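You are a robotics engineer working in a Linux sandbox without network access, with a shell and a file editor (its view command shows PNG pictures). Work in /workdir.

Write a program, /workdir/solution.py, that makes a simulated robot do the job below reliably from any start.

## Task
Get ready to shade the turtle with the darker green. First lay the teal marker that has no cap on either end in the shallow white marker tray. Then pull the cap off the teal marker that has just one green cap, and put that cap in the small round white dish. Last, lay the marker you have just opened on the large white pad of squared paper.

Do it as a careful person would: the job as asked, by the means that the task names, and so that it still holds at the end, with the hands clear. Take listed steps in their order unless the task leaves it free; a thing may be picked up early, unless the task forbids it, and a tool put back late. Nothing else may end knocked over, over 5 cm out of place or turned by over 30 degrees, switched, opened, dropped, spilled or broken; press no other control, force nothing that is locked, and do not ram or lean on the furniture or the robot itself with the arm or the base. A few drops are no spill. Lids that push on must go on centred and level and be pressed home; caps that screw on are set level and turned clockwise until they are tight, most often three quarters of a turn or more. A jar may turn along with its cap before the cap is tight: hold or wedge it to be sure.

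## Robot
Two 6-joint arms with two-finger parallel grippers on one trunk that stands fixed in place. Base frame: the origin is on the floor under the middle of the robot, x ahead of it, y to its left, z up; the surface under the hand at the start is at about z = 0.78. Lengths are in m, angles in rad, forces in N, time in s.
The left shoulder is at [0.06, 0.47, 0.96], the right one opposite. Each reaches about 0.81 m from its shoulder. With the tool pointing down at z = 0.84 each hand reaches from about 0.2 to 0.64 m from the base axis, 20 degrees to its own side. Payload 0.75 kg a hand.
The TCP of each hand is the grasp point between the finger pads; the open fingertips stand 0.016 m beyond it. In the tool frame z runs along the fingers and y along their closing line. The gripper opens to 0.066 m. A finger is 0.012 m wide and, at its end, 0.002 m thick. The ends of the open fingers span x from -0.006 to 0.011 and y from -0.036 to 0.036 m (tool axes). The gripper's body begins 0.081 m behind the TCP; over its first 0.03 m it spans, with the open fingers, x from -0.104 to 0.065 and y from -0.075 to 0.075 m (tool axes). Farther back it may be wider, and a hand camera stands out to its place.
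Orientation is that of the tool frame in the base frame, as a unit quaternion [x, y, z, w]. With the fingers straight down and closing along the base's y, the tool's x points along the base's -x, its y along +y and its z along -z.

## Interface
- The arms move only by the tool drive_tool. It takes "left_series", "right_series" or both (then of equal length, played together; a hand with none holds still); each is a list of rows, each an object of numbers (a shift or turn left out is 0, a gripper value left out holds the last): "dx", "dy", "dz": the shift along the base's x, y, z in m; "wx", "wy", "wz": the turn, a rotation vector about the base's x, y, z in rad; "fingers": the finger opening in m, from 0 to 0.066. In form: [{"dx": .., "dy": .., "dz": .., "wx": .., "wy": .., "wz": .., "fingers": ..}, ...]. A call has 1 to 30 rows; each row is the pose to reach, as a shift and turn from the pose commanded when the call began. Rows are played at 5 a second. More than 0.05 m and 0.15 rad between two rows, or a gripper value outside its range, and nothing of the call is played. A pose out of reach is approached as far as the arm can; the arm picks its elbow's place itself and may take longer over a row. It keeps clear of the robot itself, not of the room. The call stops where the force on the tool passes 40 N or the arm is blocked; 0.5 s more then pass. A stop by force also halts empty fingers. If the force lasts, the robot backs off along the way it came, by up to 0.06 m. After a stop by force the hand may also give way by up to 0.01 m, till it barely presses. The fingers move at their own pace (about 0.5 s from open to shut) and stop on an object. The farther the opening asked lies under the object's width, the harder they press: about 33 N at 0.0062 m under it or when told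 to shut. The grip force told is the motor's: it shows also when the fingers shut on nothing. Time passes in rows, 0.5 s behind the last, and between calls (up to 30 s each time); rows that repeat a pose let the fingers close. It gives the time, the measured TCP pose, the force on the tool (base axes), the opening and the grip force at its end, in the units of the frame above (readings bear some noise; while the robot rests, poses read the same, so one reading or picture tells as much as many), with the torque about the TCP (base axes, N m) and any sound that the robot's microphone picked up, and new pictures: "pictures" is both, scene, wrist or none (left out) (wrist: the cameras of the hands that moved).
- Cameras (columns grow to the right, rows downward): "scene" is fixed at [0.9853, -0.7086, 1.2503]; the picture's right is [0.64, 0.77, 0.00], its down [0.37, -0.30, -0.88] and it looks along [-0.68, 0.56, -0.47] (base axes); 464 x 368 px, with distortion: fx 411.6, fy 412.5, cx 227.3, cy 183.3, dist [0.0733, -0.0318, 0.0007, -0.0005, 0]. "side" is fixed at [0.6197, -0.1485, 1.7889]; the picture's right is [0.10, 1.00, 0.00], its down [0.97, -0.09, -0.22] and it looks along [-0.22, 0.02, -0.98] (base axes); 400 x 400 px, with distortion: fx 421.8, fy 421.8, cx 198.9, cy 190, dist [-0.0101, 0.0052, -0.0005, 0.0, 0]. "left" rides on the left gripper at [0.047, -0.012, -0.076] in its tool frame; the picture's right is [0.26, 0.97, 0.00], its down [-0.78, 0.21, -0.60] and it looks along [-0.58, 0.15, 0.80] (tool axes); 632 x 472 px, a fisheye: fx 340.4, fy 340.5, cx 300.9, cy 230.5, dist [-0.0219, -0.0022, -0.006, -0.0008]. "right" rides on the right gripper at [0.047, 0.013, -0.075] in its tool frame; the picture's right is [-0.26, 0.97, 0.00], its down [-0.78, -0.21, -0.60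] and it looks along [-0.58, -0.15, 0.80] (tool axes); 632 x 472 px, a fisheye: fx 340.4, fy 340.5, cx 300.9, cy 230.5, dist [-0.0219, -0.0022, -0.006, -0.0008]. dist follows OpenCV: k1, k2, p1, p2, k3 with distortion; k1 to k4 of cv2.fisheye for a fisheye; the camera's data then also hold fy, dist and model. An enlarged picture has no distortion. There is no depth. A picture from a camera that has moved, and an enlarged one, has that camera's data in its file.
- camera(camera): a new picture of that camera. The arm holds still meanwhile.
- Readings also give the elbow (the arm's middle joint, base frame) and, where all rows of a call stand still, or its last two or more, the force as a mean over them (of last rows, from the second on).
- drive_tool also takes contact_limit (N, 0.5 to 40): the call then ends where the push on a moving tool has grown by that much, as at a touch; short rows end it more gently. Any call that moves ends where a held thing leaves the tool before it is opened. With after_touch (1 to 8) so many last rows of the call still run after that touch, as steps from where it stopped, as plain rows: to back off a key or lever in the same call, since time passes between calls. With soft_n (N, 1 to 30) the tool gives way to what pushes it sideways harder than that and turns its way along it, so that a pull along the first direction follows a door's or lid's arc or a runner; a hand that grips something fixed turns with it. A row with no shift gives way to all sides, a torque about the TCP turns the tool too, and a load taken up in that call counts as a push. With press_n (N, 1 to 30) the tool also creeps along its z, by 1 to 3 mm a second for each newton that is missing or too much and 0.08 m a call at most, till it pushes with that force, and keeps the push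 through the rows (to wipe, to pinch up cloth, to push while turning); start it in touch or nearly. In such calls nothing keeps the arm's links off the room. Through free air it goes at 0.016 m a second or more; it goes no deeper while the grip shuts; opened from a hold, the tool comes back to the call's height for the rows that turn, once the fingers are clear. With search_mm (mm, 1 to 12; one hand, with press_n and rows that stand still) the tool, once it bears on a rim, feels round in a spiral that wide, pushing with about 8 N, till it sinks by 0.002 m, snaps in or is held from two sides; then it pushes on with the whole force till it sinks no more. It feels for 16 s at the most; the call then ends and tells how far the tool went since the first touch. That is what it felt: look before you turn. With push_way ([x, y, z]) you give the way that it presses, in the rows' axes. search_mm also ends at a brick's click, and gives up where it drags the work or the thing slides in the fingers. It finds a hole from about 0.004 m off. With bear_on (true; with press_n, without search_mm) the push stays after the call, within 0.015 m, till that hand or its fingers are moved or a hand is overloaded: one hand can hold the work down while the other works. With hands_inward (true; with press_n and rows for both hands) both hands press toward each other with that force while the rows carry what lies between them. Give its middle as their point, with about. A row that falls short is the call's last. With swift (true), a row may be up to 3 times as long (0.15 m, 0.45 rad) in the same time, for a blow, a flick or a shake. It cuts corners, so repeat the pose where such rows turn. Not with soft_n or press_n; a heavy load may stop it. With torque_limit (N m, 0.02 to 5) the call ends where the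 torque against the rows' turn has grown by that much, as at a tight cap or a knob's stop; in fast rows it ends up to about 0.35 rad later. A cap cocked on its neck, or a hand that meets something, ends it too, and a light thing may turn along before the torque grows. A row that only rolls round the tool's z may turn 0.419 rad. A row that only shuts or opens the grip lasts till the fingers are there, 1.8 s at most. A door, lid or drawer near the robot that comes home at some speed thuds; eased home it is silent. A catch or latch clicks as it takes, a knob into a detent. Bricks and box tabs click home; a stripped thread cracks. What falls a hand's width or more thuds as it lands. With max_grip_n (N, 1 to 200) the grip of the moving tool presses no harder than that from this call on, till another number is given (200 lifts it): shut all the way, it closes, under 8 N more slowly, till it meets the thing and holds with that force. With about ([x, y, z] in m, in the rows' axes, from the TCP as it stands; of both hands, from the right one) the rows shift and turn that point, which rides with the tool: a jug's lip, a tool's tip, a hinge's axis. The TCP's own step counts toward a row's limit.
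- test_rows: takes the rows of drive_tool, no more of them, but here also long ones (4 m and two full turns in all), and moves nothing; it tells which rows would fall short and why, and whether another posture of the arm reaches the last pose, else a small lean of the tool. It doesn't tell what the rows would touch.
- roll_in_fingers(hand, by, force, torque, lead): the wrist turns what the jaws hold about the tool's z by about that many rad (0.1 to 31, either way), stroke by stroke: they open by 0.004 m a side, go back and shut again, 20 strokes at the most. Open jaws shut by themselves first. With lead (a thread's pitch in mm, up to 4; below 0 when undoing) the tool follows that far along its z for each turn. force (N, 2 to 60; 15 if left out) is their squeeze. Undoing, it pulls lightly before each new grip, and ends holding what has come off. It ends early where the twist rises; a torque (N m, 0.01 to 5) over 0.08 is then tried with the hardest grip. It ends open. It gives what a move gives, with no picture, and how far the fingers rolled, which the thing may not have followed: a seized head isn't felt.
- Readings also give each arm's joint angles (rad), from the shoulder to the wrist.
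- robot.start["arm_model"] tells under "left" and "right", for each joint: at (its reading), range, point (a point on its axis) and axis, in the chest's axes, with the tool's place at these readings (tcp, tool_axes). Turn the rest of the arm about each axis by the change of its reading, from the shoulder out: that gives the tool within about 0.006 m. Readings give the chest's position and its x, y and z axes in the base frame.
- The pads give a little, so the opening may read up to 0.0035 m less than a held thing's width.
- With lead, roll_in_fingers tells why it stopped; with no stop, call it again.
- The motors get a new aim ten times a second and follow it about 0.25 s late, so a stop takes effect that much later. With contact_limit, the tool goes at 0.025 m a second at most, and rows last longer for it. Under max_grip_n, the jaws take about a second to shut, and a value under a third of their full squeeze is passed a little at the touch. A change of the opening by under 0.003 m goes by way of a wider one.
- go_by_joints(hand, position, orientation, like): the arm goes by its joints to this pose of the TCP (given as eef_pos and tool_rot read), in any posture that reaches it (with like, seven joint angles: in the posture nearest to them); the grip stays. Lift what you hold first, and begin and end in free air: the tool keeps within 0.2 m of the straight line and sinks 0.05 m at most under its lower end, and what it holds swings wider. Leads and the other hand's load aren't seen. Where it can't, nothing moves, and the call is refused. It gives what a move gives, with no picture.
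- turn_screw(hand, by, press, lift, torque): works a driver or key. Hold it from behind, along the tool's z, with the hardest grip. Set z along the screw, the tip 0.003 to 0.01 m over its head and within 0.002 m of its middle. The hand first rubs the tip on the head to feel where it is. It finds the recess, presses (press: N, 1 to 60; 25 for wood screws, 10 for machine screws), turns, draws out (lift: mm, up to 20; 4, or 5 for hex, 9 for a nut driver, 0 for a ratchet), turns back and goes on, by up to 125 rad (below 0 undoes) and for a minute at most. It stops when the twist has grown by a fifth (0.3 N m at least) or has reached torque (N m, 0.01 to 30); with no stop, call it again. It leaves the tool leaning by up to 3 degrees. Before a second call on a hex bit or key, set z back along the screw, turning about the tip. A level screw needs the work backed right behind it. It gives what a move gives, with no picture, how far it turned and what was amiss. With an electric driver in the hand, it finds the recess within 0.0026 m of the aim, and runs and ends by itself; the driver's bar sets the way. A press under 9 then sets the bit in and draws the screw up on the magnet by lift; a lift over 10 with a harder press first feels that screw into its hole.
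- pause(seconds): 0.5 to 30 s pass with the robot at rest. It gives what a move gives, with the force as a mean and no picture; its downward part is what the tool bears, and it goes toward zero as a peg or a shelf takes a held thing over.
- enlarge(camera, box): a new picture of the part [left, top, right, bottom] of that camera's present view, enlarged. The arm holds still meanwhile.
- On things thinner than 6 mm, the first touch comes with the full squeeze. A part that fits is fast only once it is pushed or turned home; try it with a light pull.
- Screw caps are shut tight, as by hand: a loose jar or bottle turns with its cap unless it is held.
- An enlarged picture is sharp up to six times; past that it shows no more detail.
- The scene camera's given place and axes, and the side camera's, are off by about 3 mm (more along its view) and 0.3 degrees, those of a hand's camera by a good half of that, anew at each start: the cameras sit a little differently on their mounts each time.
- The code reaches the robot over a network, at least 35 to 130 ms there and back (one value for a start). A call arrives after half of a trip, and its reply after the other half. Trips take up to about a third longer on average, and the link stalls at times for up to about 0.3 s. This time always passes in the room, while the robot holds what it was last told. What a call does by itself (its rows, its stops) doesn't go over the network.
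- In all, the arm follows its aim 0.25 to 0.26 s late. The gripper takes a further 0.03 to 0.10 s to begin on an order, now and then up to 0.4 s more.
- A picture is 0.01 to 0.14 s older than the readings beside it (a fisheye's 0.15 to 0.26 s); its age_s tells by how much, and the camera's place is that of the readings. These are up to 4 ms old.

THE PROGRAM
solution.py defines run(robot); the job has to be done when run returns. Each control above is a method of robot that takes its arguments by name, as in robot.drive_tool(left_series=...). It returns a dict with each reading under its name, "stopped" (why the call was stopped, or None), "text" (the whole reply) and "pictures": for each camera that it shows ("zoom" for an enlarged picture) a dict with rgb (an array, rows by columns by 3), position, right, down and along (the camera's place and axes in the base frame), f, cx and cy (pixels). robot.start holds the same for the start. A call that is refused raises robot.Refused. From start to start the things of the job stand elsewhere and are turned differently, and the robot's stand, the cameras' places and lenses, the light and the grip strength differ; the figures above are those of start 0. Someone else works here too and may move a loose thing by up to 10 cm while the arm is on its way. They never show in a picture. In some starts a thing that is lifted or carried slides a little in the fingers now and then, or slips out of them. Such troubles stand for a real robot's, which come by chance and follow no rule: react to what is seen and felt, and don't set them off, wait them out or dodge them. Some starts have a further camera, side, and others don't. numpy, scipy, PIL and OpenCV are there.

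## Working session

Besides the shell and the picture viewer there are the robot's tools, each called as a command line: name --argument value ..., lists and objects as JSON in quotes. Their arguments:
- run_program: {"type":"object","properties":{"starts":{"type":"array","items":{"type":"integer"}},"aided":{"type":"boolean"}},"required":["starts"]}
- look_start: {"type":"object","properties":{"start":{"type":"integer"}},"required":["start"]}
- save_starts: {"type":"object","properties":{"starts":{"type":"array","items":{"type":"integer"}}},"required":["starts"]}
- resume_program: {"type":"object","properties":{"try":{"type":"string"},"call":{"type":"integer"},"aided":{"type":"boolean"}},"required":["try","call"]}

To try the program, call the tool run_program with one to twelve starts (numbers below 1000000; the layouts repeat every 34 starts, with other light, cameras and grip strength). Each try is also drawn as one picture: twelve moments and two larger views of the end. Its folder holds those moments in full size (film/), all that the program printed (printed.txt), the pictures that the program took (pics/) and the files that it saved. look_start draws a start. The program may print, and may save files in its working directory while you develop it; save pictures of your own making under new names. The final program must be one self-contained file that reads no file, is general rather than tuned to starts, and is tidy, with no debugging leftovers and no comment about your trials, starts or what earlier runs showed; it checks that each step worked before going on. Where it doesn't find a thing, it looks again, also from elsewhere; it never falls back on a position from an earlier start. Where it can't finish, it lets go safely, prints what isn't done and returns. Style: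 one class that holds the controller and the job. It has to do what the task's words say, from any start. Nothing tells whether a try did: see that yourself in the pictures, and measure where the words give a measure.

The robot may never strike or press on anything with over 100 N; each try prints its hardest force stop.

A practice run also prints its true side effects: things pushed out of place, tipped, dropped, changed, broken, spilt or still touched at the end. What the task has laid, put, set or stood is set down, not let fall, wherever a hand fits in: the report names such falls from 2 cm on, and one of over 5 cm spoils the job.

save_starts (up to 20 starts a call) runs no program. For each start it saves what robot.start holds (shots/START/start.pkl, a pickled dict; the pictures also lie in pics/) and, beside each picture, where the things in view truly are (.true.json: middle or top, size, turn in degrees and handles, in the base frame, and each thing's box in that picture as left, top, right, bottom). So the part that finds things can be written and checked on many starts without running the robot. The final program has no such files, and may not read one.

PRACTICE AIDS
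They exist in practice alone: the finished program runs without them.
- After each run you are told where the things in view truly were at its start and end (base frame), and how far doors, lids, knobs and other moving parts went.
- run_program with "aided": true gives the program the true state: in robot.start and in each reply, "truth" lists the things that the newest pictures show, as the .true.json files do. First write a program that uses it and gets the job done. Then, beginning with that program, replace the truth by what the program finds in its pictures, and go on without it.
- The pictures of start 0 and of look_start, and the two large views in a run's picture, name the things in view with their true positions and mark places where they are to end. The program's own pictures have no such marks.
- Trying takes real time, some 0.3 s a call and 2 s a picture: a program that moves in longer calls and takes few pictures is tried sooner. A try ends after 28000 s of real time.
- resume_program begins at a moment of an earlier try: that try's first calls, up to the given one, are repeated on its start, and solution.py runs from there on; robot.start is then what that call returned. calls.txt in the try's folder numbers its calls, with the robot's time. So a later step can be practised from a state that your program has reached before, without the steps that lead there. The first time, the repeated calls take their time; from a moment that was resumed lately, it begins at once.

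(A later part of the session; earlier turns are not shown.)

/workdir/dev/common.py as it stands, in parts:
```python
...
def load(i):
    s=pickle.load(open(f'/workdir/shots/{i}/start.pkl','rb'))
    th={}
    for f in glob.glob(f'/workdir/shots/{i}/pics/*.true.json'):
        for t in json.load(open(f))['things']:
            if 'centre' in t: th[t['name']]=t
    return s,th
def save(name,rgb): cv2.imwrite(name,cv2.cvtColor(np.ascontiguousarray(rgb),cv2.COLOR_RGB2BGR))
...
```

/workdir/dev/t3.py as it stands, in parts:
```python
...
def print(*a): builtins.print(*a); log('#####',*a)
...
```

run_program --starts '[149,150,151,152,153,154,155,156,157,158,159]' --aided false

```text
start 149: the program ran to its end; ended at 352 s after 160 calls; force stops 0; side effects: none; picture: runs/023_start149/film.png
truly, at the start (base frame, m): light green marker middle [0.32, -0.185, 0.786], turned 0.0 degrees; marker tray top [0.33, -0.42, 0.782], turned 90.0 degrees; dark green marker middle [0.4, -0.065, 0.787], turned 0.0 degrees; dark green brush tip cap middle [0.4, -0.018, 0.787], turned 0.0 degrees; bead dish top [0.296, 0.154, 0.787], turned 108.0 degrees; grid paper pad middle [0.583, -0.33, 0.782], turned 115.0 degrees; sky blue marker middle [0.313, -0.422, 0.791], turned 89.0 degrees; sky blue brush tip cap middle [0.266, -0.421, 0.791], turned 89.0 degrees; marker tray middle [0.33, -0.42, 0.786], turned 90.0 degrees; bead dish middle [0.296, 0.154, 0.797], turned 108.0 degrees; sky blue fine tip cap middle [0.39, -0.423, 0.791], turned -91.0 degrees; pink marker middle [0.315, -0.461, 0.791], turned 90.0 degrees; pink brush tip cap middle [0.268, -0.461, 0.791], turned 90.0 degrees; pink fine tip cap middle [0.392, -0.461, 0.791], turned -90.0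 degrees; yellow marker middle [0.317, -0.5, 0.791], turned 91.0 degrees; yellow brush tip cap middle [0.27, -0.501, 0.791], turned 91.0 degrees
truly, at the end (base frame, m): light green marker middle [0.342, -0.368, 0.79], turned -91.0 degrees; marker tray top [0.33, -0.42, 0.782], turned 90.0 degrees; dark green marker middle [0.604, -0.283, 0.79], turned -18.0 degrees; dark green brush tip cap middle [0.295, 0.153, 0.794], turned -1.0 degrees; bead dish top [0.296, 0.154, 0.787], turned 108.0 degrees; grid paper pad middle [0.583, -0.33, 0.782], turned 115.0 degrees; sky blue fine tip cap middle [0.39, -0.423, 0.791], turned -91.0 degrees; pink fine tip cap middle [0.392, -0.461, 0.791], turned -90.0 degrees; sky blue marker middle [0.313, -0.422, 0.791], turned 89.0 degrees; pink marker middle [0.315, -0.461, 0.791], turned 90.0 degrees; yellow fine tip cap middle [0.394, -0.499, 0.791], turned -89.0 degrees; marker tray middle [0.33, -0.42, 0.786], turned 90.0 degrees; yellow marker middle [0.317, -0.5, 0.791], turned 91.0 degrees; sky blue brush tip cap middle [0.266, -0.421, 0.791], turned 89.0 degrees; pink brush tip cap middle [0.268, -0.461, 0.791], turned 90.0 degrees; bead dish middle [0.296, 0.154, 0.797], turned 108.0 degrees
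truly, parts that move: spray button slides from 0 (shut) to 6 (open) mm: -0 at the start, -0 to -0 on the way, -0 at the end; turtle stamp case lid turns from 0 (shut) to 178 (open) degrees: -0 at the start, -0 to -0 on the way, -0 at the end; square punch ram slides from 0 (shut) to 8 (open) mm: -0 at the start, -0 to -0 on the way, -0 at the end; square punch lever turns from 0 (shut) to 20 (open) degrees: -0 at the start, -0 to -0 on the way, -0 at the end
The job is done.

start 150: the program ran to its end; ended at 350 s after 162 calls; force stops 0; side effects: none; picture: runs/023_start150/film.png
truly, at the start (base frame, m): light green marker middle [0.32, -0.235, 0.786], turned 0.0 degrees; marker tray top [0.33, -0.47, 0.782], turned 90.0 degrees; dark green marker middle [0.4, -0.115, 0.787], turned 0.0 degrees; dark green brush tip cap middle [0.4, -0.068, 0.787], turned 0.0 degrees; bead dish top [0.333, 0.108, 0.787], turned -128.0 degrees; grid paper pad middle [0.563, -0.313, 0.782], turned -159.0 degrees; bead dish middle [0.333, 0.108, 0.797], turned -128.0 degrees; sky blue fine tip cap middle [0.39, -0.473, 0.791], turned -91.0 degrees; sky blue marker middle [0.313, -0.472, 0.791], turned 89.0 degrees; pink fine tip cap middle [0.392, -0.511, 0.791], turned -90.0 degrees; pink marker middle [0.315, -0.511, 0.791], turned 90.0 degrees; marker tray middle [0.33, -0.47, 0.786], turned 90.0 degrees; yellow fine tip cap middle [0.394, -0.549, 0.791], turned -89.0 degrees; yellow marker middle [0.317, -0.55, 0.791], turned 91.0 degrees; sky blue brush tip cap middle [0.266, -0.471, 0.791], turned 89.0 degrees; pink brush tip cap middle [0.268, -0.511, 0.791], turned 90.0 degrees
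truly, at the end (base frame, m): light green marker middle [0.342, -0.417, 0.79], turned -90.0 degrees; marker tray top [0.33, -0.47, 0.782], turned 90.0 degrees; dark green marker middle [0.546, -0.28, 0.79], turned -33.0 degrees; dark green brush tip cap middle [0.332, 0.107, 0.794], turned 0.0 degrees; bead dish top [0.333, 0.108, 0.787], turned -128.0 degrees; grid paper pad middle [0.563, -0.313, 0.782], turned -159.0 degrees; spray button middle [0.53, 0.325, 0.892], slid to -0.0 (shut 0.0, open 0.006); sky blue fine tip cap middle [0.39, -0.473, 0.791], turned -91.0 degrees; sky blue marker middle [0.313, -0.472, 0.791], turned 89.0 degrees; pink fine tip cap middle [0.392, -0.511, 0.791], turned -90.0 degrees; marker tray middle [0.33, -0.47, 0.786], turned 90.0 degrees; pink marker middle [0.315, -0.511, 0.791], turned 90.0 degrees; sky blue brush tip cap middle [0.266, -0.471, 0.791], turned 89.0 degrees; yellow fine tip cap middle [0.394, -0.549, 0.791], turned -89.0 degrees; yellow marker middle [0.317, -0.55, 0.791], turned 91.0 degrees; pink brush tip cap middle [0.268, -0.511, 0.791], turned 90.0 degrees
truly, parts that move: spray button slides from 0 (shut) to 6 (open) mm: -0 at the start, -0 to -0 on the way, -0 at the end; turtle stamp case lid turns from 0 (shut) to 178 (open) degrees: -0 at the start, -0 to -0 on the way, -0 at the end
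The job is done.

start 151: the program ran to its end; ended at 362 s after 167 calls; force stops 0; side effects: none; picture: runs/023_start151/film.png
truly, at the start (base frame, m): light green marker middle [0.32, -0.135, 0.786], turned 0.0 degrees; marker tray top [0.33, -0.37, 0.782], turned 90.0 degrees; dark green marker middle [0.4, -0.015, 0.787], turned 0.0 degrees; dark green brush tip cap middle [0.4, 0.032, 0.787], turned 0.0 degrees; bead dish top [0.395, 0.155, 0.787], turned 14.0 degrees; grid paper pad middle [0.562, -0.273, 0.782], turned -177.0 degrees; bead dish middle [0.395, 0.155, 0.797], turned 14.0 degrees; sky blue marker middle [0.313, -0.372, 0.791], turned 89.0 degrees; sky blue fine tip cap middle [0.39, -0.373, 0.791], turned -91.0 degrees; marker tray middle [0.33, -0.37, 0.786], turned 90.0 degrees; sky blue brush tip cap middle [0.266, -0.371, 0.791], turned 89.0 degrees; pink marker middle [0.315, -0.411, 0.791], turned 90.0 degrees; pink fine tip cap middle [0.392, -0.411, 0.791], turned -90.0 degrees; pink brush tip cap middle [0.268, -0.411, 0.791], turned 90.0 degrees; yellow marker middle [0.317, -0.45, 0.791], turned 91.0 degrees; yellow fine tip cap middle [0.394, -0.449, 0.791], turned -89.0 degrees
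truly, at the end (base frame, m): light green marker middle [0.312, -0.318, 0.79], turned 89.0 degrees; marker tray top [0.33, -0.37, 0.782], turned 90.0 degrees; dark green marker middle [0.552, -0.235, 0.79], turned -50.0 degrees; dark green brush tip cap middle [0.394, 0.154, 0.794], turned 1.0 degrees; bead dish top [0.395, 0.155, 0.787], turned 14.0 degrees; grid paper pad middle [0.562, -0.273, 0.782], turned -177.0 degrees; pink fine tip cap middle [0.392, -0.411, 0.791], turned -90.0 degrees; yellow fine tip cap middle [0.394, -0.449, 0.791], turned -89.0 degrees; sky blue fine tip cap middle [0.39, -0.373, 0.791], turned -91.0 degrees; pink marker middle [0.315, -0.411, 0.791], turned 90.0 degrees; yellow marker middle [0.317, -0.45, 0.791], turned 91.0 degrees; sky blue marker middle [0.313, -0.372, 0.791], turned 89.0 degrees; marker tray middle [0.33, -0.37, 0.786], turned 90.0 degrees; pink brush tip cap middle [0.268, -0.411, 0.791], turned 90.0 degrees; yellow brush tip cap middle [0.27, -0.451, 0.791], turned 91.0 degrees; sky blue brush tip cap middle [0.266, -0.371, 0.791], turned 89.0 degrees
truly, parts that move: spray button slides from 0 (shut) to 6 (open) mm: -0 at the start, -0 to -0 on the way, -0 at the end; turtle stamp case lid turns from 0 (shut) to 178 (open) degrees: -0 at the start, -0 to -0 on the way, -0 at the end
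The job is done.

start 152: the program ran to its end; ended at 346 s after 166 calls; force stops 0; side effects: none; picture: runs/023_start152/film.png
truly, at the start (base frame, m): light green marker middle [0.32, -0.185, 0.786], turned 0.0 degrees; marker tray top [0.33, -0.42, 0.782], turned 90.0 degrees; dark green marker middle [0.4, -0.065, 0.787], turned 0.0 degrees; dark green brush tip cap middle [0.4, -0.018, 0.787], turned 0.0 degrees; bead dish top [0.253, 0.008, 0.787], turned 72.0 degrees; grid paper pad middle [0.55, -0.198, 0.782], turned 7.0 degrees; bead dish middle [0.253, 0.008, 0.797], turned 72.0 degrees; sky blue fine tip cap middle [0.39, -0.423, 0.791], turned -91.0 degrees; sky blue marker middle [0.313, -0.422, 0.791], turned 89.0 degrees; pink fine tip cap middle [0.392, -0.461, 0.791], turned -90.0 degrees; marker tray middle [0.33, -0.42, 0.786], turned 90.0 degrees; pink marker middle [0.315, -0.461, 0.791], turned 90.0 degrees; sky blue brush tip cap middle [0.266, -0.421, 0.791], turned 89.0 degrees; yellow fine tip cap middle [0.394, -0.499, 0.791], turned -89.0 degrees; yellow marker middle [0.317, -0.5, 0.791], turned 91.0 degrees; pink brush tip cap middle [0.268, -0.461, 0.791], turned 90.0 degrees
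truly, at the end (base frame, m): light green marker middle [0.341, -0.368, 0.79], turned -90.0 degrees; marker tray top [0.33, -0.42, 0.782], turned 90.0 degrees; dark green marker middle [0.582, -0.216, 0.79], turned -46.0 degrees; dark green brush tip cap middle [0.252, 0.008, 0.794], turned 0.0 degrees; bead dish top [0.253, 0.008, 0.787], turned 72.0 degrees; grid paper pad middle [0.55, -0.198, 0.782], turned 7.0 degrees; sky blue fine tip cap middle [0.39, -0.423, 0.791], turned -91.0 degrees; spray button middle [0.53, 0.375, 0.892], slid to -0.0 (shut 0.0, open 0.006); pink fine tip cap middle [0.392, -0.461, 0.791], turned -90.0 degrees; sky blue marker middle [0.313, -0.422, 0.791], turned 89.0 degrees; pink marker middle [0.315, -0.461, 0.791], turned 90.0 degrees; marker tray middle [0.33, -0.42, 0.786], turned 90.0 degrees; yellow fine tip cap middle [0.394, -0.499, 0.791], turned -89.0 degrees; yellow marker middle [0.317, -0.5, 0.791], turned 91.0 degrees; sky blue brush tip cap middle [0.266, -0.421, 0.791], turned 89.0 degrees; pink brush tip cap middle [0.268, -0.461, 0.791], turned 90.0 degrees
truly, parts that move: spray button slides from 0 (shut) to 6 (open) mm: -0 at the start, -0 to -0 on the way, -0 at the end; turtle stamp case lid turns from 0 (shut) to 178 (open) degrees: -0 at the start, -0 to -0 on the way, -0 at the end
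The job is done.

start 153: the program ran to its end; ended at 355 s after 159 calls; force stops 0; side effects: none; picture: runs/023_start153/film.png
truly, at the start (base frame, m): light green marker middle [0.32, -0.235, 0.786], turned 0.0 degrees; marker tray top [0.33, -0.47, 0.782], turned 90.0 degrees; dark green marker middle [0.4, -0.115, 0.787], turned 0.0 degrees; dark green brush tip cap middle [0.4, -0.068, 0.787], turned 0.0 degrees; bead dish top [0.411, 0.079, 0.787], turned -80.0 degrees; grid paper pad middle [0.564, -0.274, 0.782], turned -4.0 degrees; bead dish middle [0.411, 0.079, 0.797], turned -80.0 degrees; sky blue marker middle [0.313, -0.472, 0.791], turned 89.0 degrees; sky blue brush tip cap middle [0.266, -0.471, 0.791], turned 89.0 degrees; sky blue fine tip cap middle [0.39, -0.473, 0.791], turned -91.0 degrees; pink marker middle [0.315, -0.511, 0.791], turned 90.0 degrees; marker tray middle [0.33, -0.47, 0.786], turned 90.0 degrees; pink brush tip cap middle [0.268, -0.511, 0.791], turned 90.0 degrees; pink fine tip cap middle [0.392, -0.511, 0.791], turned -90.0 degrees; yellow marker middle [0.317, -0.55, 0.791], turned 91.0 degrees; yellow brush tip cap middle [0.27, -0.551, 0.791], turned 91.0 degrees
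truly, at the end (base frame, m): light green marker middle [0.345, -0.419, 0.79], turned -91.0 degrees; marker tray top [0.33, -0.47, 0.782], turned 90.0 degrees; dark green marker middle [0.622, -0.271, 0.79], turned -27.0 degrees; dark green brush tip cap middle [0.41, 0.081, 0.794], turned 1.0 degrees; bead dish top [0.411, 0.079, 0.787], turned -80.0 degrees; grid paper pad middle [0.564, -0.274, 0.782], turned -4.0 degrees; spray button middle [0.53, 0.325, 0.892], slid to -0.0 (shut 0.0, open 0.006); sky blue fine tip cap middle [0.39, -0.473, 0.791], turned -91.0 degrees; sky blue marker middle [0.313, -0.472, 0.791], turned 89.0 degrees; pink fine tip cap middle [0.392, -0.511, 0.791], turned -90.0 degrees; marker tray middle [0.33, -0.47, 0.786], turned 90.0 degrees; pink marker middle [0.315, -0.511, 0.791], turned 90.0 degrees; sky blue brush tip cap middle [0.266, -0.471, 0.791], turned 89.0 degrees; yellow fine tip cap middle [0.394, -0.549, 0.791], turned -89.0 degrees; stamp cleaner spray middle [0.53, 0.325, 0.83], turned -90.0 degrees; yellow marker middle [0.317, -0.55, 0.791], turned 91.0 degrees
truly, parts that move: spray button slides from 0 (shut) to 6 (open) mm: -0 at the start, -0 to -0 on the way, -0 at the end; turtle stamp case lid turns from 0 (shut) to 178 (open) degrees: -0 at the start, -0 to -0 on the way, -0 at the end; square punch ram slides from 0 (shut) to 8 (open) mm: -0 at the start, -0 to -0 on the way, -0 at the end
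The job is done.

start 154: the program ran to its end; ended at 361 s after 165 calls; force stops 0; side effects: none; picture: runs/023_start154/film.png
truly, at the start (base frame, m): light green marker middle [0.37, -0.185, 0.786], turned 0.0 degrees; marker tray top [0.38, -0.42, 0.782], turned 90.0 degrees; dark green marker middle [0.45, -0.065, 0.787], turned 0.0 degrees; dark green brush tip cap middle [0.45, -0.018, 0.787], turned 0.0 degrees; bead dish top [0.31, 0.102, 0.787], turned 80.0 degrees; grid paper pad middle [0.607, -0.163, 0.782], turned 86.0 degrees; bead dish middle [0.31, 0.102, 0.797], turned 80.0 degrees; sky blue brush tip cap middle [0.316, -0.421, 0.791], turned 89.0 degrees; sky blue marker middle [0.363, -0.422, 0.791], turned 89.0 degrees; marker tray middle [0.38, -0.42, 0.786], turned 90.0 degrees; pink brush tip cap middle [0.318, -0.461, 0.791], turned 90.0 degrees; sky blue fine tip cap middle [0.44, -0.423, 0.791], turned -91.0 degrees; pink marker middle [0.365, -0.461, 0.791], turned 90.0 degrees; yellow brush tip cap middle [0.32, -0.501, 0.791], turned 91.0 degrees; pink fine tip cap middle [0.442, -0.461, 0.791], turned -90.0 degrees; yellow marker middle [0.367, -0.5, 0.791], turned 91.0 degrees
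truly, at the end (base frame, m): light green marker middle [0.393, -0.369, 0.79], turned -90.0 degrees; marker tray top [0.38, -0.42, 0.782], turned 90.0 degrees; dark green marker middle [0.64, -0.131, 0.79], turned -46.0 degrees; dark green brush tip cap middle [0.309, 0.104, 0.794], turned 0.0 degrees; bead dish top [0.31, 0.102, 0.787], turned 80.0 degrees; grid paper pad middle [0.607, -0.163, 0.782], turned 86.0 degrees; sky blue marker middle [0.363, -0.422, 0.791], turned 89.0 degrees; pink marker middle [0.365, -0.461, 0.791], turned 90.0 degrees; sky blue fine tip cap middle [0.44, -0.423, 0.791], turned -91.0 degrees; marker tray middle [0.38, -0.42, 0.786], turned 90.0 degrees; sky blue brush tip cap middle [0.316, -0.421, 0.791], turned 89.0 degrees; pink fine tip cap middle [0.442, -0.461, 0.791], turned -90.0 degrees; pink brush tip cap middle [0.318, -0.461, 0.791], turned 90.0 degrees; yellow marker middle [0.367, -0.5, 0.791], turned 91.0 degrees; yellow fine tip cap middle [0.444, -0.499, 0.791], turned -89.0 degrees; yellow brush tip cap middle [0.32, -0.501, 0.791], turned 91.0 degrees
truly, parts that move: spray button slides from 0 (shut) to 6 (open) mm: -0 at the start, -0 to -0 on the way, -0 at the end; turtle stamp case lid turns from 0 (shut) to 178 (open) degrees: -0 at the start, -0 to -0 on the way, -0 at the end
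The job is done.

start 155: the program ran to its end; ended at 334 s after 159 calls; force stops 0; side effects: none; picture: runs/023_start155/film.png
truly, at the start (base frame, m): light green marker middle [0.32, -0.135, 0.786], turned 0.0 degrees; marker tray top [0.33, -0.37, 0.782], turned 90.0 degrees; dark green marker middle [0.4, -0.015, 0.787], turned 0.0 degrees; dark green brush tip cap middle [0.4, 0.032, 0.787], turned 0.0 degrees; bead dish top [0.256, 0.171, 0.787], turned -88.0 degrees; grid paper pad middle [0.553, -0.142, 0.782], turned -101.0 degrees; bead dish middle [0.256, 0.171, 0.797], turned -88.0 degrees; sky blue marker middle [0.313, -0.372, 0.791], turned 89.0 degrees; stamp scrubber middle [0.525, 0.29, 0.786], turned -88.0 degrees; sky blue fine tip cap middle [0.39, -0.373, 0.791], turned -91.0 degrees; sky blue brush tip cap middle [0.266, -0.371, 0.791], turned 89.0 degrees; marker tray middle [0.33, -0.37, 0.786], turned 90.0 degrees; pink marker middle [0.315, -0.411, 0.791], turned 90.0 degrees; pink fine tip cap middle [0.392, -0.411, 0.791], turned -90.0 degrees; pink brush tip cap middle [0.268, -0.411, 0.791], turned 90.0 degrees; turtle card strip middle [0.553, -0.109, 0.784]
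truly, at the end (base frame, m): light green marker middle [0.344, -0.317, 0.79], turned -89.0 degrees; marker tray top [0.33, -0.37, 0.782], turned 90.0 degrees; dark green marker middle [0.505, -0.127, 0.79], turned 16.0 degrees; dark green brush tip cap middle [0.257, 0.174, 0.794], turned 4.0 degrees; bead dish top [0.26, 0.172, 0.787], turned -88.0 degrees; grid paper pad middle [0.553, -0.142, 0.782], turned -101.0 degrees; pink fine tip cap middle [0.392, -0.411, 0.791], turned -90.0 degrees; sky blue fine tip cap middle [0.39, -0.373, 0.791], turned -91.0 degrees; yellow fine tip cap middle [0.394, -0.449, 0.791], turned -89.0 degrees; pink marker middle [0.315, -0.411, 0.791], turned 90.0 degrees; yellow marker middle [0.317, -0.45, 0.791], turned 91.0 degrees; sky blue marker middle [0.313, -0.372, 0.791], turned 89.0 degrees; marker tray middle [0.33, -0.37, 0.786], turned 90.0 degrees; pink brush tip cap middle [0.268, -0.411, 0.791], turned 90.0 degrees; yellow brush tip cap middle [0.27, -0.451, 0.791], turned 91.0 degrees; sky blue brush tip cap middle [0.266, -0.371, 0.791], turned 89.0 degrees
truly, parts that move: spray button slides from 0 (shut) to 6 (open) mm: -0 at the start, -0 to -0 on the way, -0 at the end; turtle stamp case lid turns from 0 (shut) to 178 (open) degrees: -0 at the start, -0 to -0 on the way, -0 at the end
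The job is done.

start 156: the program ran to its end; ended at 367 s after 165 calls; force stops 0; side effects: none; picture: runs/023_start156/film.png
truly, at the start (base frame, m): light green marker middle [0.32, -0.185, 0.786], turned 0.0 degrees; marker tray top [0.33, -0.42, 0.782], turned 90.0 degrees; dark green marker middle [0.4, -0.065, 0.787], turned 0.0 degrees; dark green brush tip cap middle [0.4, -0.018, 0.787], turned 0.0 degrees; bead dish top [0.279, 0.171, 0.787], turned 120.0 degrees; grid paper pad middle [0.549, -0.283, 0.782], turned -7.0 degrees; sky blue fine tip cap middle [0.39, -0.423, 0.791], turned -91.0 degrees; sky blue marker middle [0.313, -0.422, 0.791], turned 89.0 degrees; marker tray middle [0.33, -0.42, 0.786], turned 90.0 degrees; pink fine tip cap middle [0.392, -0.461, 0.791], turned -90.0 degrees; pink marker middle [0.315, -0.461, 0.791], turned 90.0 degrees; bead dish middle [0.279, 0.171, 0.797], turned 120.0 degrees; sky blue brush tip cap middle [0.266, -0.421, 0.791], turned 89.0 degrees; yellow fine tip cap middle [0.394, -0.499, 0.791], turned -89.0 degrees; yellow marker middle [0.317, -0.5, 0.791], turned 91.0 degrees; pink brush tip cap middle [0.268, -0.461, 0.791], turned 90.0 degrees
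truly, at the end (base frame, m): light green marker middle [0.344, -0.367, 0.79], turned -90.0 degrees; marker tray top [0.33, -0.42, 0.782], turned 90.0 degrees; dark green marker middle [0.604, -0.286, 0.79], turned -31.0 degrees; dark green brush tip cap middle [0.28, 0.169, 0.794], turned 0.0 degrees; bead dish top [0.279, 0.171, 0.787], turned 120.0 degrees; grid paper pad middle [0.549, -0.283, 0.782], turned -7.0 degrees; sky blue fine tip cap middle [0.39, -0.423, 0.791], turned -91.0 degrees; spray button middle [0.53, 0.375, 0.892], slid to -0.0 (shut 0.0, open 0.006); pink fine tip cap middle [0.392, -0.461, 0.791], turned -90.0 degrees; sky blue marker middle [0.313, -0.422, 0.791], turned 89.0 degrees; pink marker middle [0.315, -0.461, 0.791], turned 90.0 degrees; marker tray middle [0.33, -0.42, 0.786], turned 90.0 degrees; yellow fine tip cap middle [0.394, -0.499, 0.791], turned -89.0 degrees; yellow marker middle [0.317, -0.5, 0.791], turned 91.0 degrees; bead dish middle [0.279, 0.171, 0.797], turned 120.0 degrees; sky blue brush tip cap middle [0.266, -0.421, 0.791], turned 89.0 degrees
truly, parts that move: spray button slides from 0 (shut) to 6 (open) mm: -0 at the start, -0 to -0 on the way, -0 at the end; turtle stamp case lid turns from 0 (shut) to 178 (open) degrees: -0 at the start, -0 to -0 on the way, -0 at the end; square punch ram slides from 0 (shut) to 8 (open) mm: -0 at the start, -0 to -0 on the way, -0 at the end; square punch lever turns from 0 (shut) to 20 (open) degrees: -0 at the start, -0 to -0 on the way, -0 at the end
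The job is done.

start 157: the program ran to its end; ended at 347 s after 158 calls; force stops 0; side effects: none; picture: runs/023_start157/film.png
truly, at the start (base frame, m): light green marker middle [0.32, -0.185, 0.786], turned 0.0 degrees; marker tray top [0.33, -0.42, 0.782], turned 90.0 degrees; dark green marker middle [0.4, -0.065, 0.787], turned 0.0 degrees; dark green brush tip cap middle [0.4, -0.018, 0.787], turned 0.0 degrees; bead dish top [0.398, 0.164, 0.787], turned 25.0 degrees; grid paper pad middle [0.582, -0.219, 0.782], turned 93.0 degrees; sky blue fine tip cap middle [0.39, -0.423, 0.791], turned -91.0 degrees; pink fine tip cap middle [0.392, -0.461, 0.791], turned -90.0 degrees; sky blue marker middle [0.313, -0.422, 0.791], turned 89.0 degrees; marker tray middle [0.33, -0.42, 0.786], turned 90.0 degrees; yellow fine tip cap middle [0.394, -0.499, 0.791], turned -89.0 degrees; pink marker middle [0.315, -0.461, 0.791], turned 90.0 degrees; bead dish middle [0.398, 0.164, 0.797], turned 25.0 degrees; yellow marker middle [0.317, -0.5, 0.791], turned 91.0 degrees; sky blue brush tip cap middle [0.266, -0.421, 0.791], turned 89.0 degrees; white card panel middle [0.548, -0.495, 0.78]
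truly, at the end (base frame, m): light green marker middle [0.34, -0.37, 0.79], turned -90.0 degrees; marker tray top [0.33, -0.42, 0.782], turned 90.0 degrees; dark green marker middle [0.62, -0.194, 0.79], turned -30.0 degrees; dark green brush tip cap middle [0.396, 0.163, 0.794], turned 1.0 degrees; bead dish top [0.398, 0.164, 0.787], turned 25.0 degrees; grid paper pad middle [0.582, -0.219, 0.782], turned 93.0 degrees; sky blue fine tip cap middle [0.39, -0.423, 0.791], turned -91.0 degrees; pink fine tip cap middle [0.392, -0.461, 0.791], turned -90.0 degrees; sky blue marker middle [0.313, -0.422, 0.791], turned 89.0 degrees; pink marker middle [0.315, -0.461, 0.791], turned 90.0 degrees; marker tray middle [0.33, -0.42, 0.786], turned 90.0 degrees; yellow fine tip cap middle [0.394, -0.499, 0.791], turned -89.0 degrees; yellow marker middle [0.317, -0.5, 0.791], turned 91.0 degrees; sky blue brush tip cap middle [0.266, -0.421, 0.791], turned 89.0 degrees; pink brush tip cap middle [0.268, -0.461, 0.791], turned 90.0 degrees; bead dish middle [0.398, 0.164, 0.797], turned 25.0 degrees
truly, parts that move: spray button slides from 0 (shut) to 6 (open) mm: -0 at the start, -0 to -0 on the way, -0 at the end; turtle stamp case lid turns from 0 (shut) to 178 (open) degrees: -0 at the start, -0 to -0 on the way, -0 at the end
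The job is done.

start 158: the program ran to its end; ended at 348 s after 158 calls; force stops 0; side effects: none; picture: runs/023_start158/film.png
truly, at the start (base frame, m): light green marker middle [0.32, -0.185, 0.786], turned 0.0 degrees; marker tray top [0.33, -0.42, 0.782], turned 90.0 degrees; dark green marker middle [0.4, -0.065, 0.787], turned 0.0 degrees; dark green brush tip cap middle [0.4, -0.018, 0.787], turned 0.0 degrees; bead dish top [0.33, 0.114, 0.787], turned 134.0 degrees; grid paper pad middle [0.565, -0.3, 0.782], turned 169.0 degrees; bead dish middle [0.33, 0.114, 0.797], turned 134.0 degrees; sky blue fine tip cap middle [0.39, -0.423, 0.791], turned -91.0 degrees; pink fine tip cap middle [0.392, -0.461, 0.791], turned -90.0 degrees; sky blue marker middle [0.313, -0.422, 0.791], turned 89.0 degrees; pink marker middle [0.315, -0.461, 0.791], turned 90.0 degrees; marker tray middle [0.33, -0.42, 0.786], turned 90.0 degrees; yellow fine tip cap middle [0.394, -0.499, 0.791], turned -89.0 degrees; yellow marker middle [0.317, -0.5, 0.791], turned 91.0 degrees; sky blue brush tip cap middle [0.266, -0.421, 0.791], turned 89.0 degrees; pink brush tip cap middle [0.268, -0.461, 0.791], turned 90.0 degrees
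truly, at the end (base frame, m): light green marker middle [0.346, -0.366, 0.79], turned -90.0 degrees; marker tray top [0.33, -0.42, 0.782], turned 90.0 degrees; dark green marker middle [0.528, -0.269, 0.79], turned -34.0 degrees; dark green brush tip cap middle [0.332, 0.113, 0.794], turned 1.0 degrees; bead dish top [0.33, 0.114, 0.787], turned 134.0 degrees; grid paper pad middle [0.565, -0.3, 0.782], turned 169.0 degrees; sky blue fine tip cap middle [0.39, -0.423, 0.791], turned -91.0 degrees; pink fine tip cap middle [0.392, -0.461, 0.791], turned -90.0 degrees; sky blue marker middle [0.313, -0.422, 0.791], turned 89.0 degrees; pink marker middle [0.315, -0.461, 0.791], turned 90.0 degrees; spray button middle [0.53, 0.375, 0.892], slid to -0.0 (shut 0.0, open 0.006); marker tray middle [0.33, -0.42, 0.786], turned 90.0 degrees; yellow fine tip cap middle [0.394, -0.499, 0.791], turned -89.0 degrees; yellow marker middle [0.317, -0.5, 0.791], turned 91.0 degrees; sky blue brush tip cap middle [0.266, -0.421, 0.791], turned 89.0 degrees; pink brush tip cap middle [0.268, -0.461, 0.791], turned 90.0 degrees
truly, parts that move: spray button slides from 0 (shut) to 6 (open) mm: -0 at the start, -0 to -0 on the way, -0 at the end; turtle stamp case lid turns from 0 (shut) to 178 (open) degrees: -0 at the start, -0 to -0 on the way, -0 at the end
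The job is done.

start 159: the program ran to its end; ended at 346 s after 163 calls; force stops 0; side effects: none; picture: runs/023_start159/film.png
truly, at the start (base frame, m): light green marker middle [0.37, -0.185, 0.786], turned 0.0 degrees; marker tray top [0.38, -0.42, 0.782], turned 90.0 degrees; dark green marker middle [0.45, -0.065, 0.787], turned 0.0 degrees; dark green brush tip cap middle [0.45, -0.018, 0.787], turned 0.0 degrees; bead dish top [0.428, 0.141, 0.787], turned 120.0 degrees; grid paper pad middle [0.625, -0.293, 0.782], turned -88.0 degrees; bead dish middle [0.428, 0.141, 0.797], turned 120.0 degrees; sky blue marker middle [0.363, -0.422, 0.791], turned 89.0 degrees; sky blue brush tip cap middle [0.316, -0.421, 0.791], turned 89.0 degrees; marker tray middle [0.38, -0.42, 0.786], turned 90.0 degrees; pink marker middle [0.365, -0.461, 0.791], turned 90.0 degrees; sky blue fine tip cap middle [0.44, -0.423, 0.791], turned -91.0 degrees; pink brush tip cap middle [0.318, -0.461, 0.791], turned 90.0 degrees; pink fine tip cap middle [0.442, -0.461, 0.791], turned -90.0 degrees; yellow marker middle [0.367, -0.5, 0.791], turned 91.0 degrees; yellow brush tip cap middle [0.32, -0.501, 0.791], turned 91.0 degrees
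truly, at the end (base frame, m): light green marker middle [0.391, -0.366, 0.79], turned -89.0 degrees; marker tray top [0.38, -0.42, 0.782], turned 90.0 degrees; dark green marker middle [0.574, -0.279, 0.79], turned -1.0 degrees; dark green brush tip cap middle [0.427, 0.139, 0.794], turned 0.0 degrees; bead dish top [0.428, 0.141, 0.787], turned 120.0 degrees; grid paper pad middle [0.625, -0.293, 0.782], turned -88.0 degrees; sky blue marker middle [0.363, -0.422, 0.791], turned 89.0 degrees; pink marker middle [0.365, -0.461, 0.791], turned 90.0 degrees; sky blue fine tip cap middle [0.44, -0.423, 0.791], turned -91.0 degrees; marker tray middle [0.38, -0.42, 0.786], turned 90.0 degrees; sky blue brush tip cap middle [0.316, -0.421, 0.791], turned 89.0 degrees; pink fine tip cap middle [0.442, -0.461, 0.791], turned -90.0 degrees; pink brush tip cap middle [0.318, -0.461, 0.791], turned 90.0 degrees; yellow marker middle [0.367, -0.5, 0.791], turned 91.0 degrees; yellow fine tip cap middle [0.444, -0.499, 0.791], turned -89.0 degrees; yellow brush tip cap middle [0.32, -0.501, 0.791], turned 91.0 degrees
truly, parts that move: spray button slides from 0 (shut) to 6 (open) mm: -0 at the start, -0 to -0 on the way, -0 at the end; turtle stamp case lid turns from 0 (shut) to 178 (open) degrees: -0 at the start, -0 to -0 on the way, -0 at the end
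The job is done.
```

```bash
cd /workdir; ls runs/023_start155 runs/023_start155/pics runs/023_start155/film; cat runs/023_start155/calls.txt | cut -c1-200 | sed -n 85,160p; ls dev
```

```text
runs/023_start155:
calls.txt
film
film.png
pics
printed.txt
solution.py

runs/023_start155/film:
00_0s.png
01_24s.png
02_45s.png
03_94s.png
04_115s.png
05_130s.png
06_159s.png
07_178s.png
08_210s.png
09_251s.png
10_281s.png
11_334s.png

runs/023_start155/pics:
000_left.json
000_left.png
000_right.json
000_right.png
000_scene.json
000_scene.png
000_side.json
000_side.png
002_zoom.json
002_zoom.png
003_zoom.json
003_zoom.png
004_zoom.json
004_zoom.png
007_left.json
007_left.png
009_right.json
009_right.png
013_left.json
013_left.png
015_right.json
015_right.png
019_left.json
019_left.png
021_right.json
021_right.png
025_left.json
025_left.png
027_right.json
027_right.png
033_right.json
033_right.png
039_right.json
039_right.png
044_right.json
044_right.png
049_right.json
049_right.png
054_right.json
054_right.png
058_right.json
058_right.png
059_zoom.json
059_zoom.png
064_right.json
064_right.png
065_zoom.json
065_zoom.png
073_right.json
073_right.png
075_right.json
075_right.png
076_zoom.json
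076_zoom.png
081_right.json
081_right.png
087_right.json
087_right.png
092_right.json
092_right.png
097_right.json
097_right.png
101_right.json
101_right.png
107_left.json
107_left.png
110_right.json
110_right.png
113_left.json
113_left.png
115_right.json
115_right.png
119_left.json
119_left.png
121_right.json
121_right.png
125_left.json
125_left.png
128_right.json
128_right.png
131_left.json
131_left.png
136_left.json
136_left.png
142_left.json
142_left.png
144_left.json
144_left.png
148_right.json
148_right.png
149_zoom.json
149_zoom.png
153_right.json
153_right.png
154_zoom.json
154_zoom.png
161_right.json
161_right.png
163_right.json
163_right.png
164_zoom.json
164_zoom.png
168_right.json
168_right.png
170_right.json
170_right.png
171_zoom.json
171_zoom.png
176_left.json
176_left.png
178_left.json
178_left.png
181_right.json
181_right.png
184_right.json
184_right.png
185_zoom.json
185_zoom.png
85 189.8 s drive_tool
86 194.8 s drive_tool
87 195.9 s pause
88 195.9 s camera
89 198.5 s pause
90 198.5 s camera
91 202.8 s drive_tool
92 203.8 s pause
93 203.8 s camera
94 206.2 s pause
95 206.3 s camera
96 210.0 s drive_tool
97 211.0 s pause
98 211.1 s camera
99 213.3 s pause
100 213.4 s camera
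101 215.6 s drive_tool
102 219.3 s drive_tool
103 220.3 s pause
104 220.3 s camera
105 222.3 s pause
106 222.3 s camera
107 227.6 s drive_tool
108 228.7 s pause
109 228.7 s camera
110 231.4 s drive_tool
111 233.3 s drive_tool
112 234.3 s pause
113 234.4 s camera
114 236.0 s drive_tool
115 239.2 s drive_tool
116 241.9 s drive_tool
117 243.3 s drive_tool
118 244.3 s pause
119 244.4 s camera
120 246.6 s pause
121 246.7 s camera
122 251.3 s drive_tool
123 252.4 s pause
124 252.4 s camera
125 253.5 s enlarge
126 257.9 s drive_tool
127 259.6 s drive_tool
128 260.7 s pause
129 260.7 s camera
130 261.4 s enlarge
131 265.5 s drive_tool
132 268.8 s drive_tool
133 272.4 s drive_tool
134 273.7 s drive_tool
135 274.8 s pause
136 274.8 s camera
137 278.8 s pause
138 278.8 s camera
139 281.2 s enlarge
140 288.5 s drive_tool
141 289.5 s pause
142 289.5 s camera
143 292.6 s pause
144 292.6 s camera
145 294.1 s enlarge
146 303.7 s drive_tool
147 306.7 s drive_tool
148 307.7 s pause
149 307.8 s camera
150 310.5 s pause
151 310.6 s camera
152 317.1 s drive_tool
153 318.1 s pause
154 318.2 s camera
155 321.4 s pause
156 321.4 s camera
157 323.2 s enlarge
158 329.5 s drive_tool
159 333.9 s drive_tool
build.sh
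col.pkl
col.py
col2.py
common.py
cov.py
cov2.py
ed.py
f.png
fing.py
fing2.py
geo.py
kin.pkl
kin.py
lag.py
lag2.py
lib.py
lib_v1.py
lib_v2.py
lib_v3.py
lib_v4.py
lib_v5.py
log.txt
p1_geo.py
p2_see.py
p3_ctl.py
p4_job.py
r1.py
r2.py
ref.png
ref0.png
ref13.png
ref2.png
ref7.png
reg.py
rep.sh
s1.py
s2.py
s3.py
s4.py
s5.py
s6.py
s7.py
scene_a.png
scene_b.png
scene_c.png
side_a.png
side_b.png
side_c.png
st.py
t1.py
t2.py
t3.py
t4.py
u1.py
u10.py
u11.py
u2.py
u3.py
u4.py
u5.py
u6.py
u7.py
u8.py
u9.py
v1.py
v2.py
v3.py
vw.py
w1.png
wrist_a.png
wrist_b.png
z1.png
z2.png
```

View /workdir/runs/023_start155/film.png

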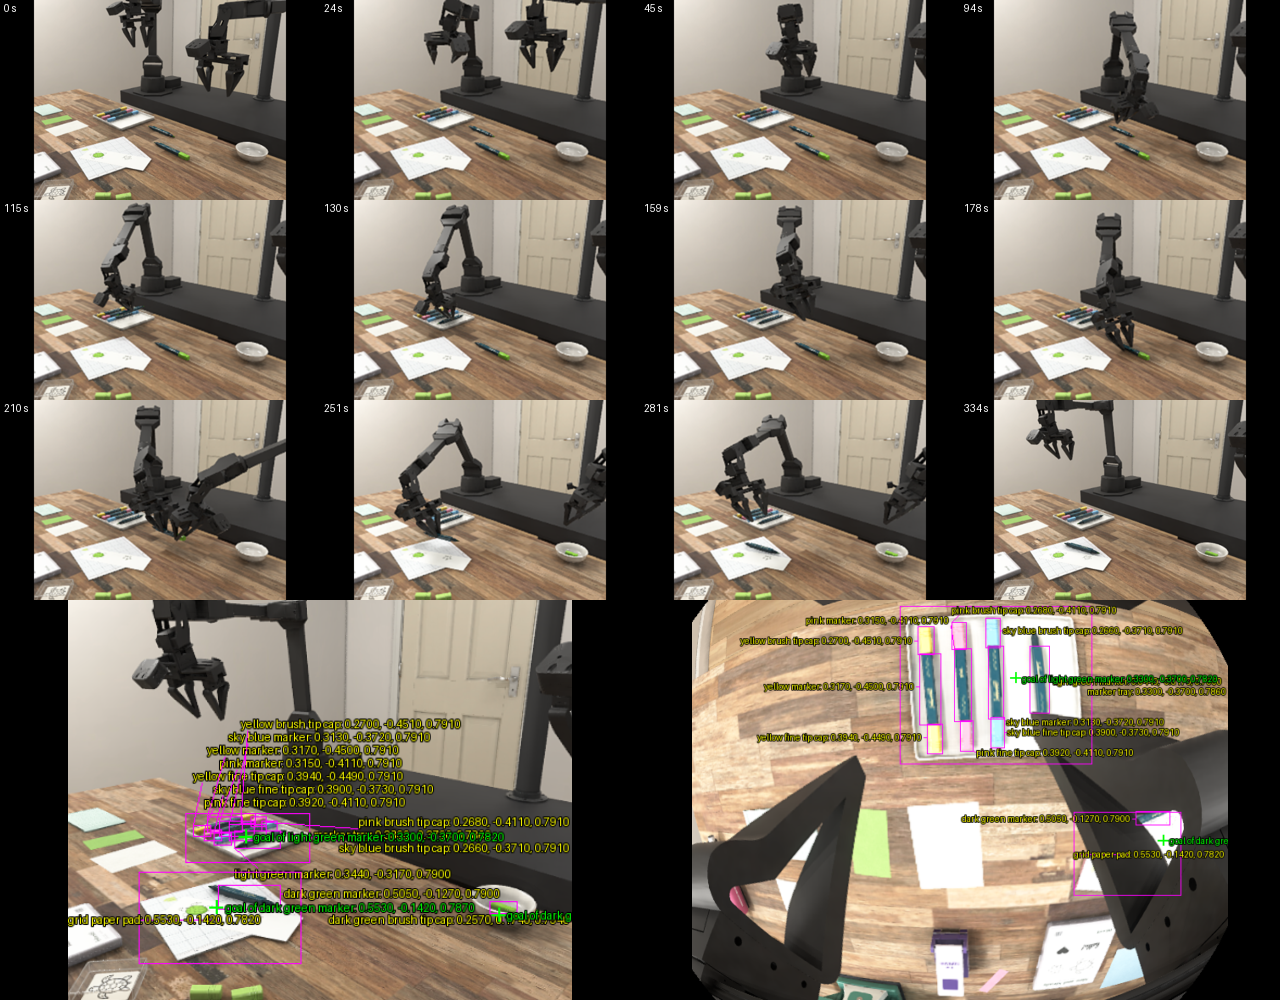

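```bash
cd /workdir; python3 - <<'E'
from PIL import Image
import json
names=['131_left','136_left','142_left','144_left']
im=Image.new('RGB',(632*2,472*2))
for i,n in enumerate(names):
    im.paste(Image.open(f'runs/023_start155/pics/{n}.png'),((i%2)*632,(i//2)*472))
    print(n,json.load(open(f'runs/023_start155/pics/{n}.json'))['position'])
im.save('dev/d155.png')
E
cat dev/build.sh; cat dev/rep.sh; ls dev/*.py | head -80 | tr '\n' ' '
```

```text
131_left [0.2732, 0.1643, 0.9257]
136_left [0.2746, 0.1656, 0.8882]
142_left [0.2742, 0.1581, 0.9903]
144_left [0.2745, 0.1576, 0.9913]
cd /workdir/dev
cat p1_geo.py p2_see.py p3_ctl.py p4_job.py > lib.py
cat lib.py t3.py > ../solution.py
python3 -c "import lib"
# summary of dev logs
for d in /workdir/runs/$1_*; do echo "== $(basename $d) $(tail -n1 $d/log.txt | cut -c1-60)"; grep -E "#####|TEXT|BAD" $d/log.txt | grep -v "job is done" | cut -c1-${2:-170} | head -${3:-8}; done
dev/col.py dev/col2.py dev/common.py dev/cov.py dev/cov2.py dev/ed.py dev/fing.py dev/fing2.py dev/geo.py dev/kin.py dev/lag.py dev/lag2.py dev/lib.py dev/lib_v1.py dev/lib_v2.py dev/lib_v3.py dev/lib_v4.py dev/lib_v5.py dev/p1_geo.py dev/p2_see.py dev/p3_ctl.py dev/p4_job.py dev/r1.py dev/r2.py dev/reg.py dev/s1.py dev/s2.py dev/s3.py dev/s4.py dev/s5.py dev/s6.py dev/s7.py dev/st.py dev/t1.py dev/t2.py dev/t3.py dev/t4.py dev/u1.py dev/u10.py dev/u11.py dev/u2.py dev/u3.py dev/u4.py dev/u5.py dev/u6.py dev/u7.py dev/u8.py dev/u9.py dev/v1.py dev/v2.py dev/v3.py dev/vw.py 
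```

View /workdir/dev/d155.png

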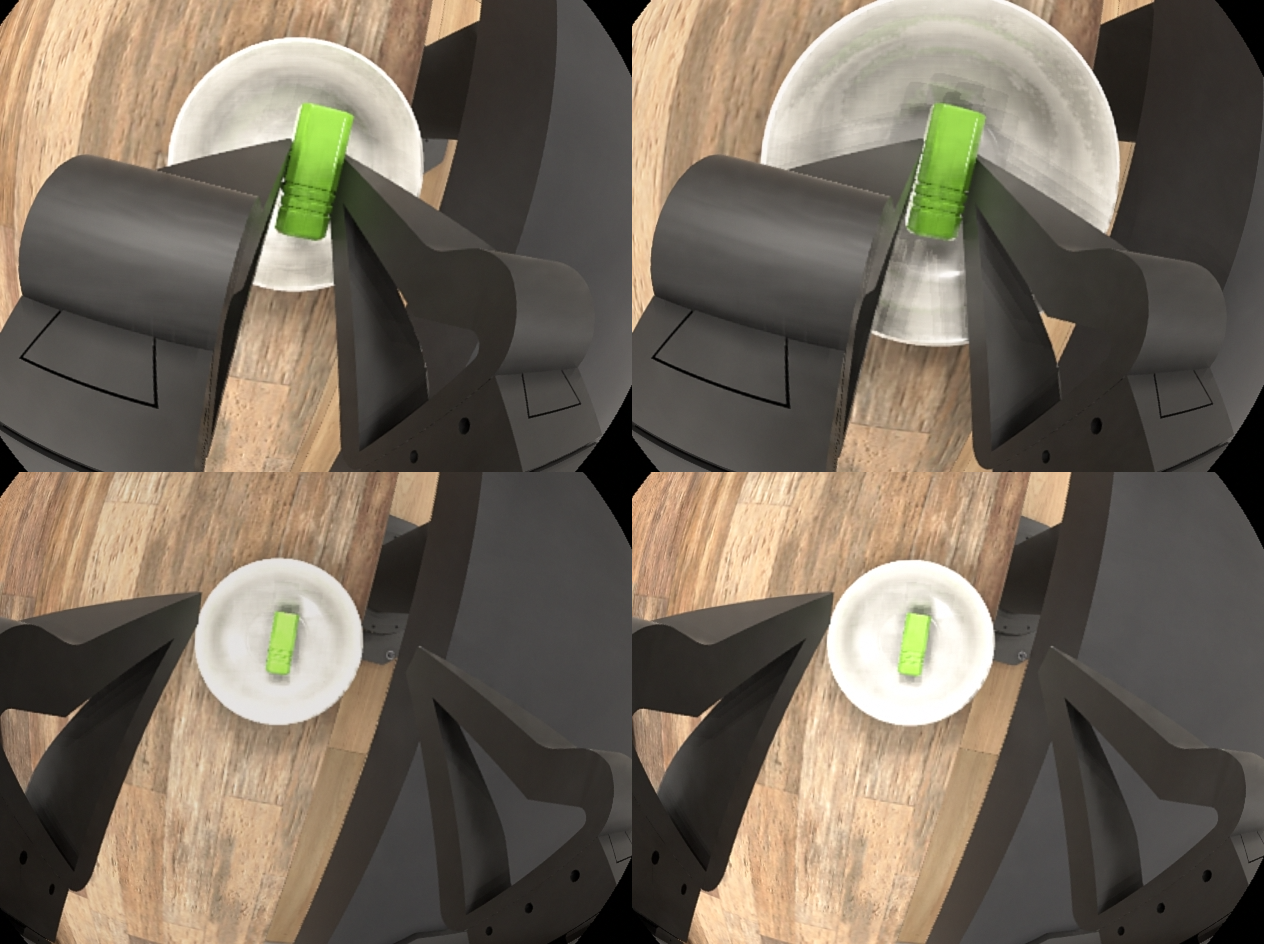

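```bash
cd /workdir; for d in runs/021_* runs/022_* runs/023_*; do cmp -s solution.py $d/solution.py && echo same || echo "DIFFERS $d"; done | sort | uniq -c; cat runs/02[123]_*/printed.txt | sort | uniq -c; grep -nE "open\(|truth|pickle|imwrite|\.save\(" solution.py; python3 -m py_compile solution.py && echo compiles
```

```text
     35 same
     35 The job is done.
compiles
```

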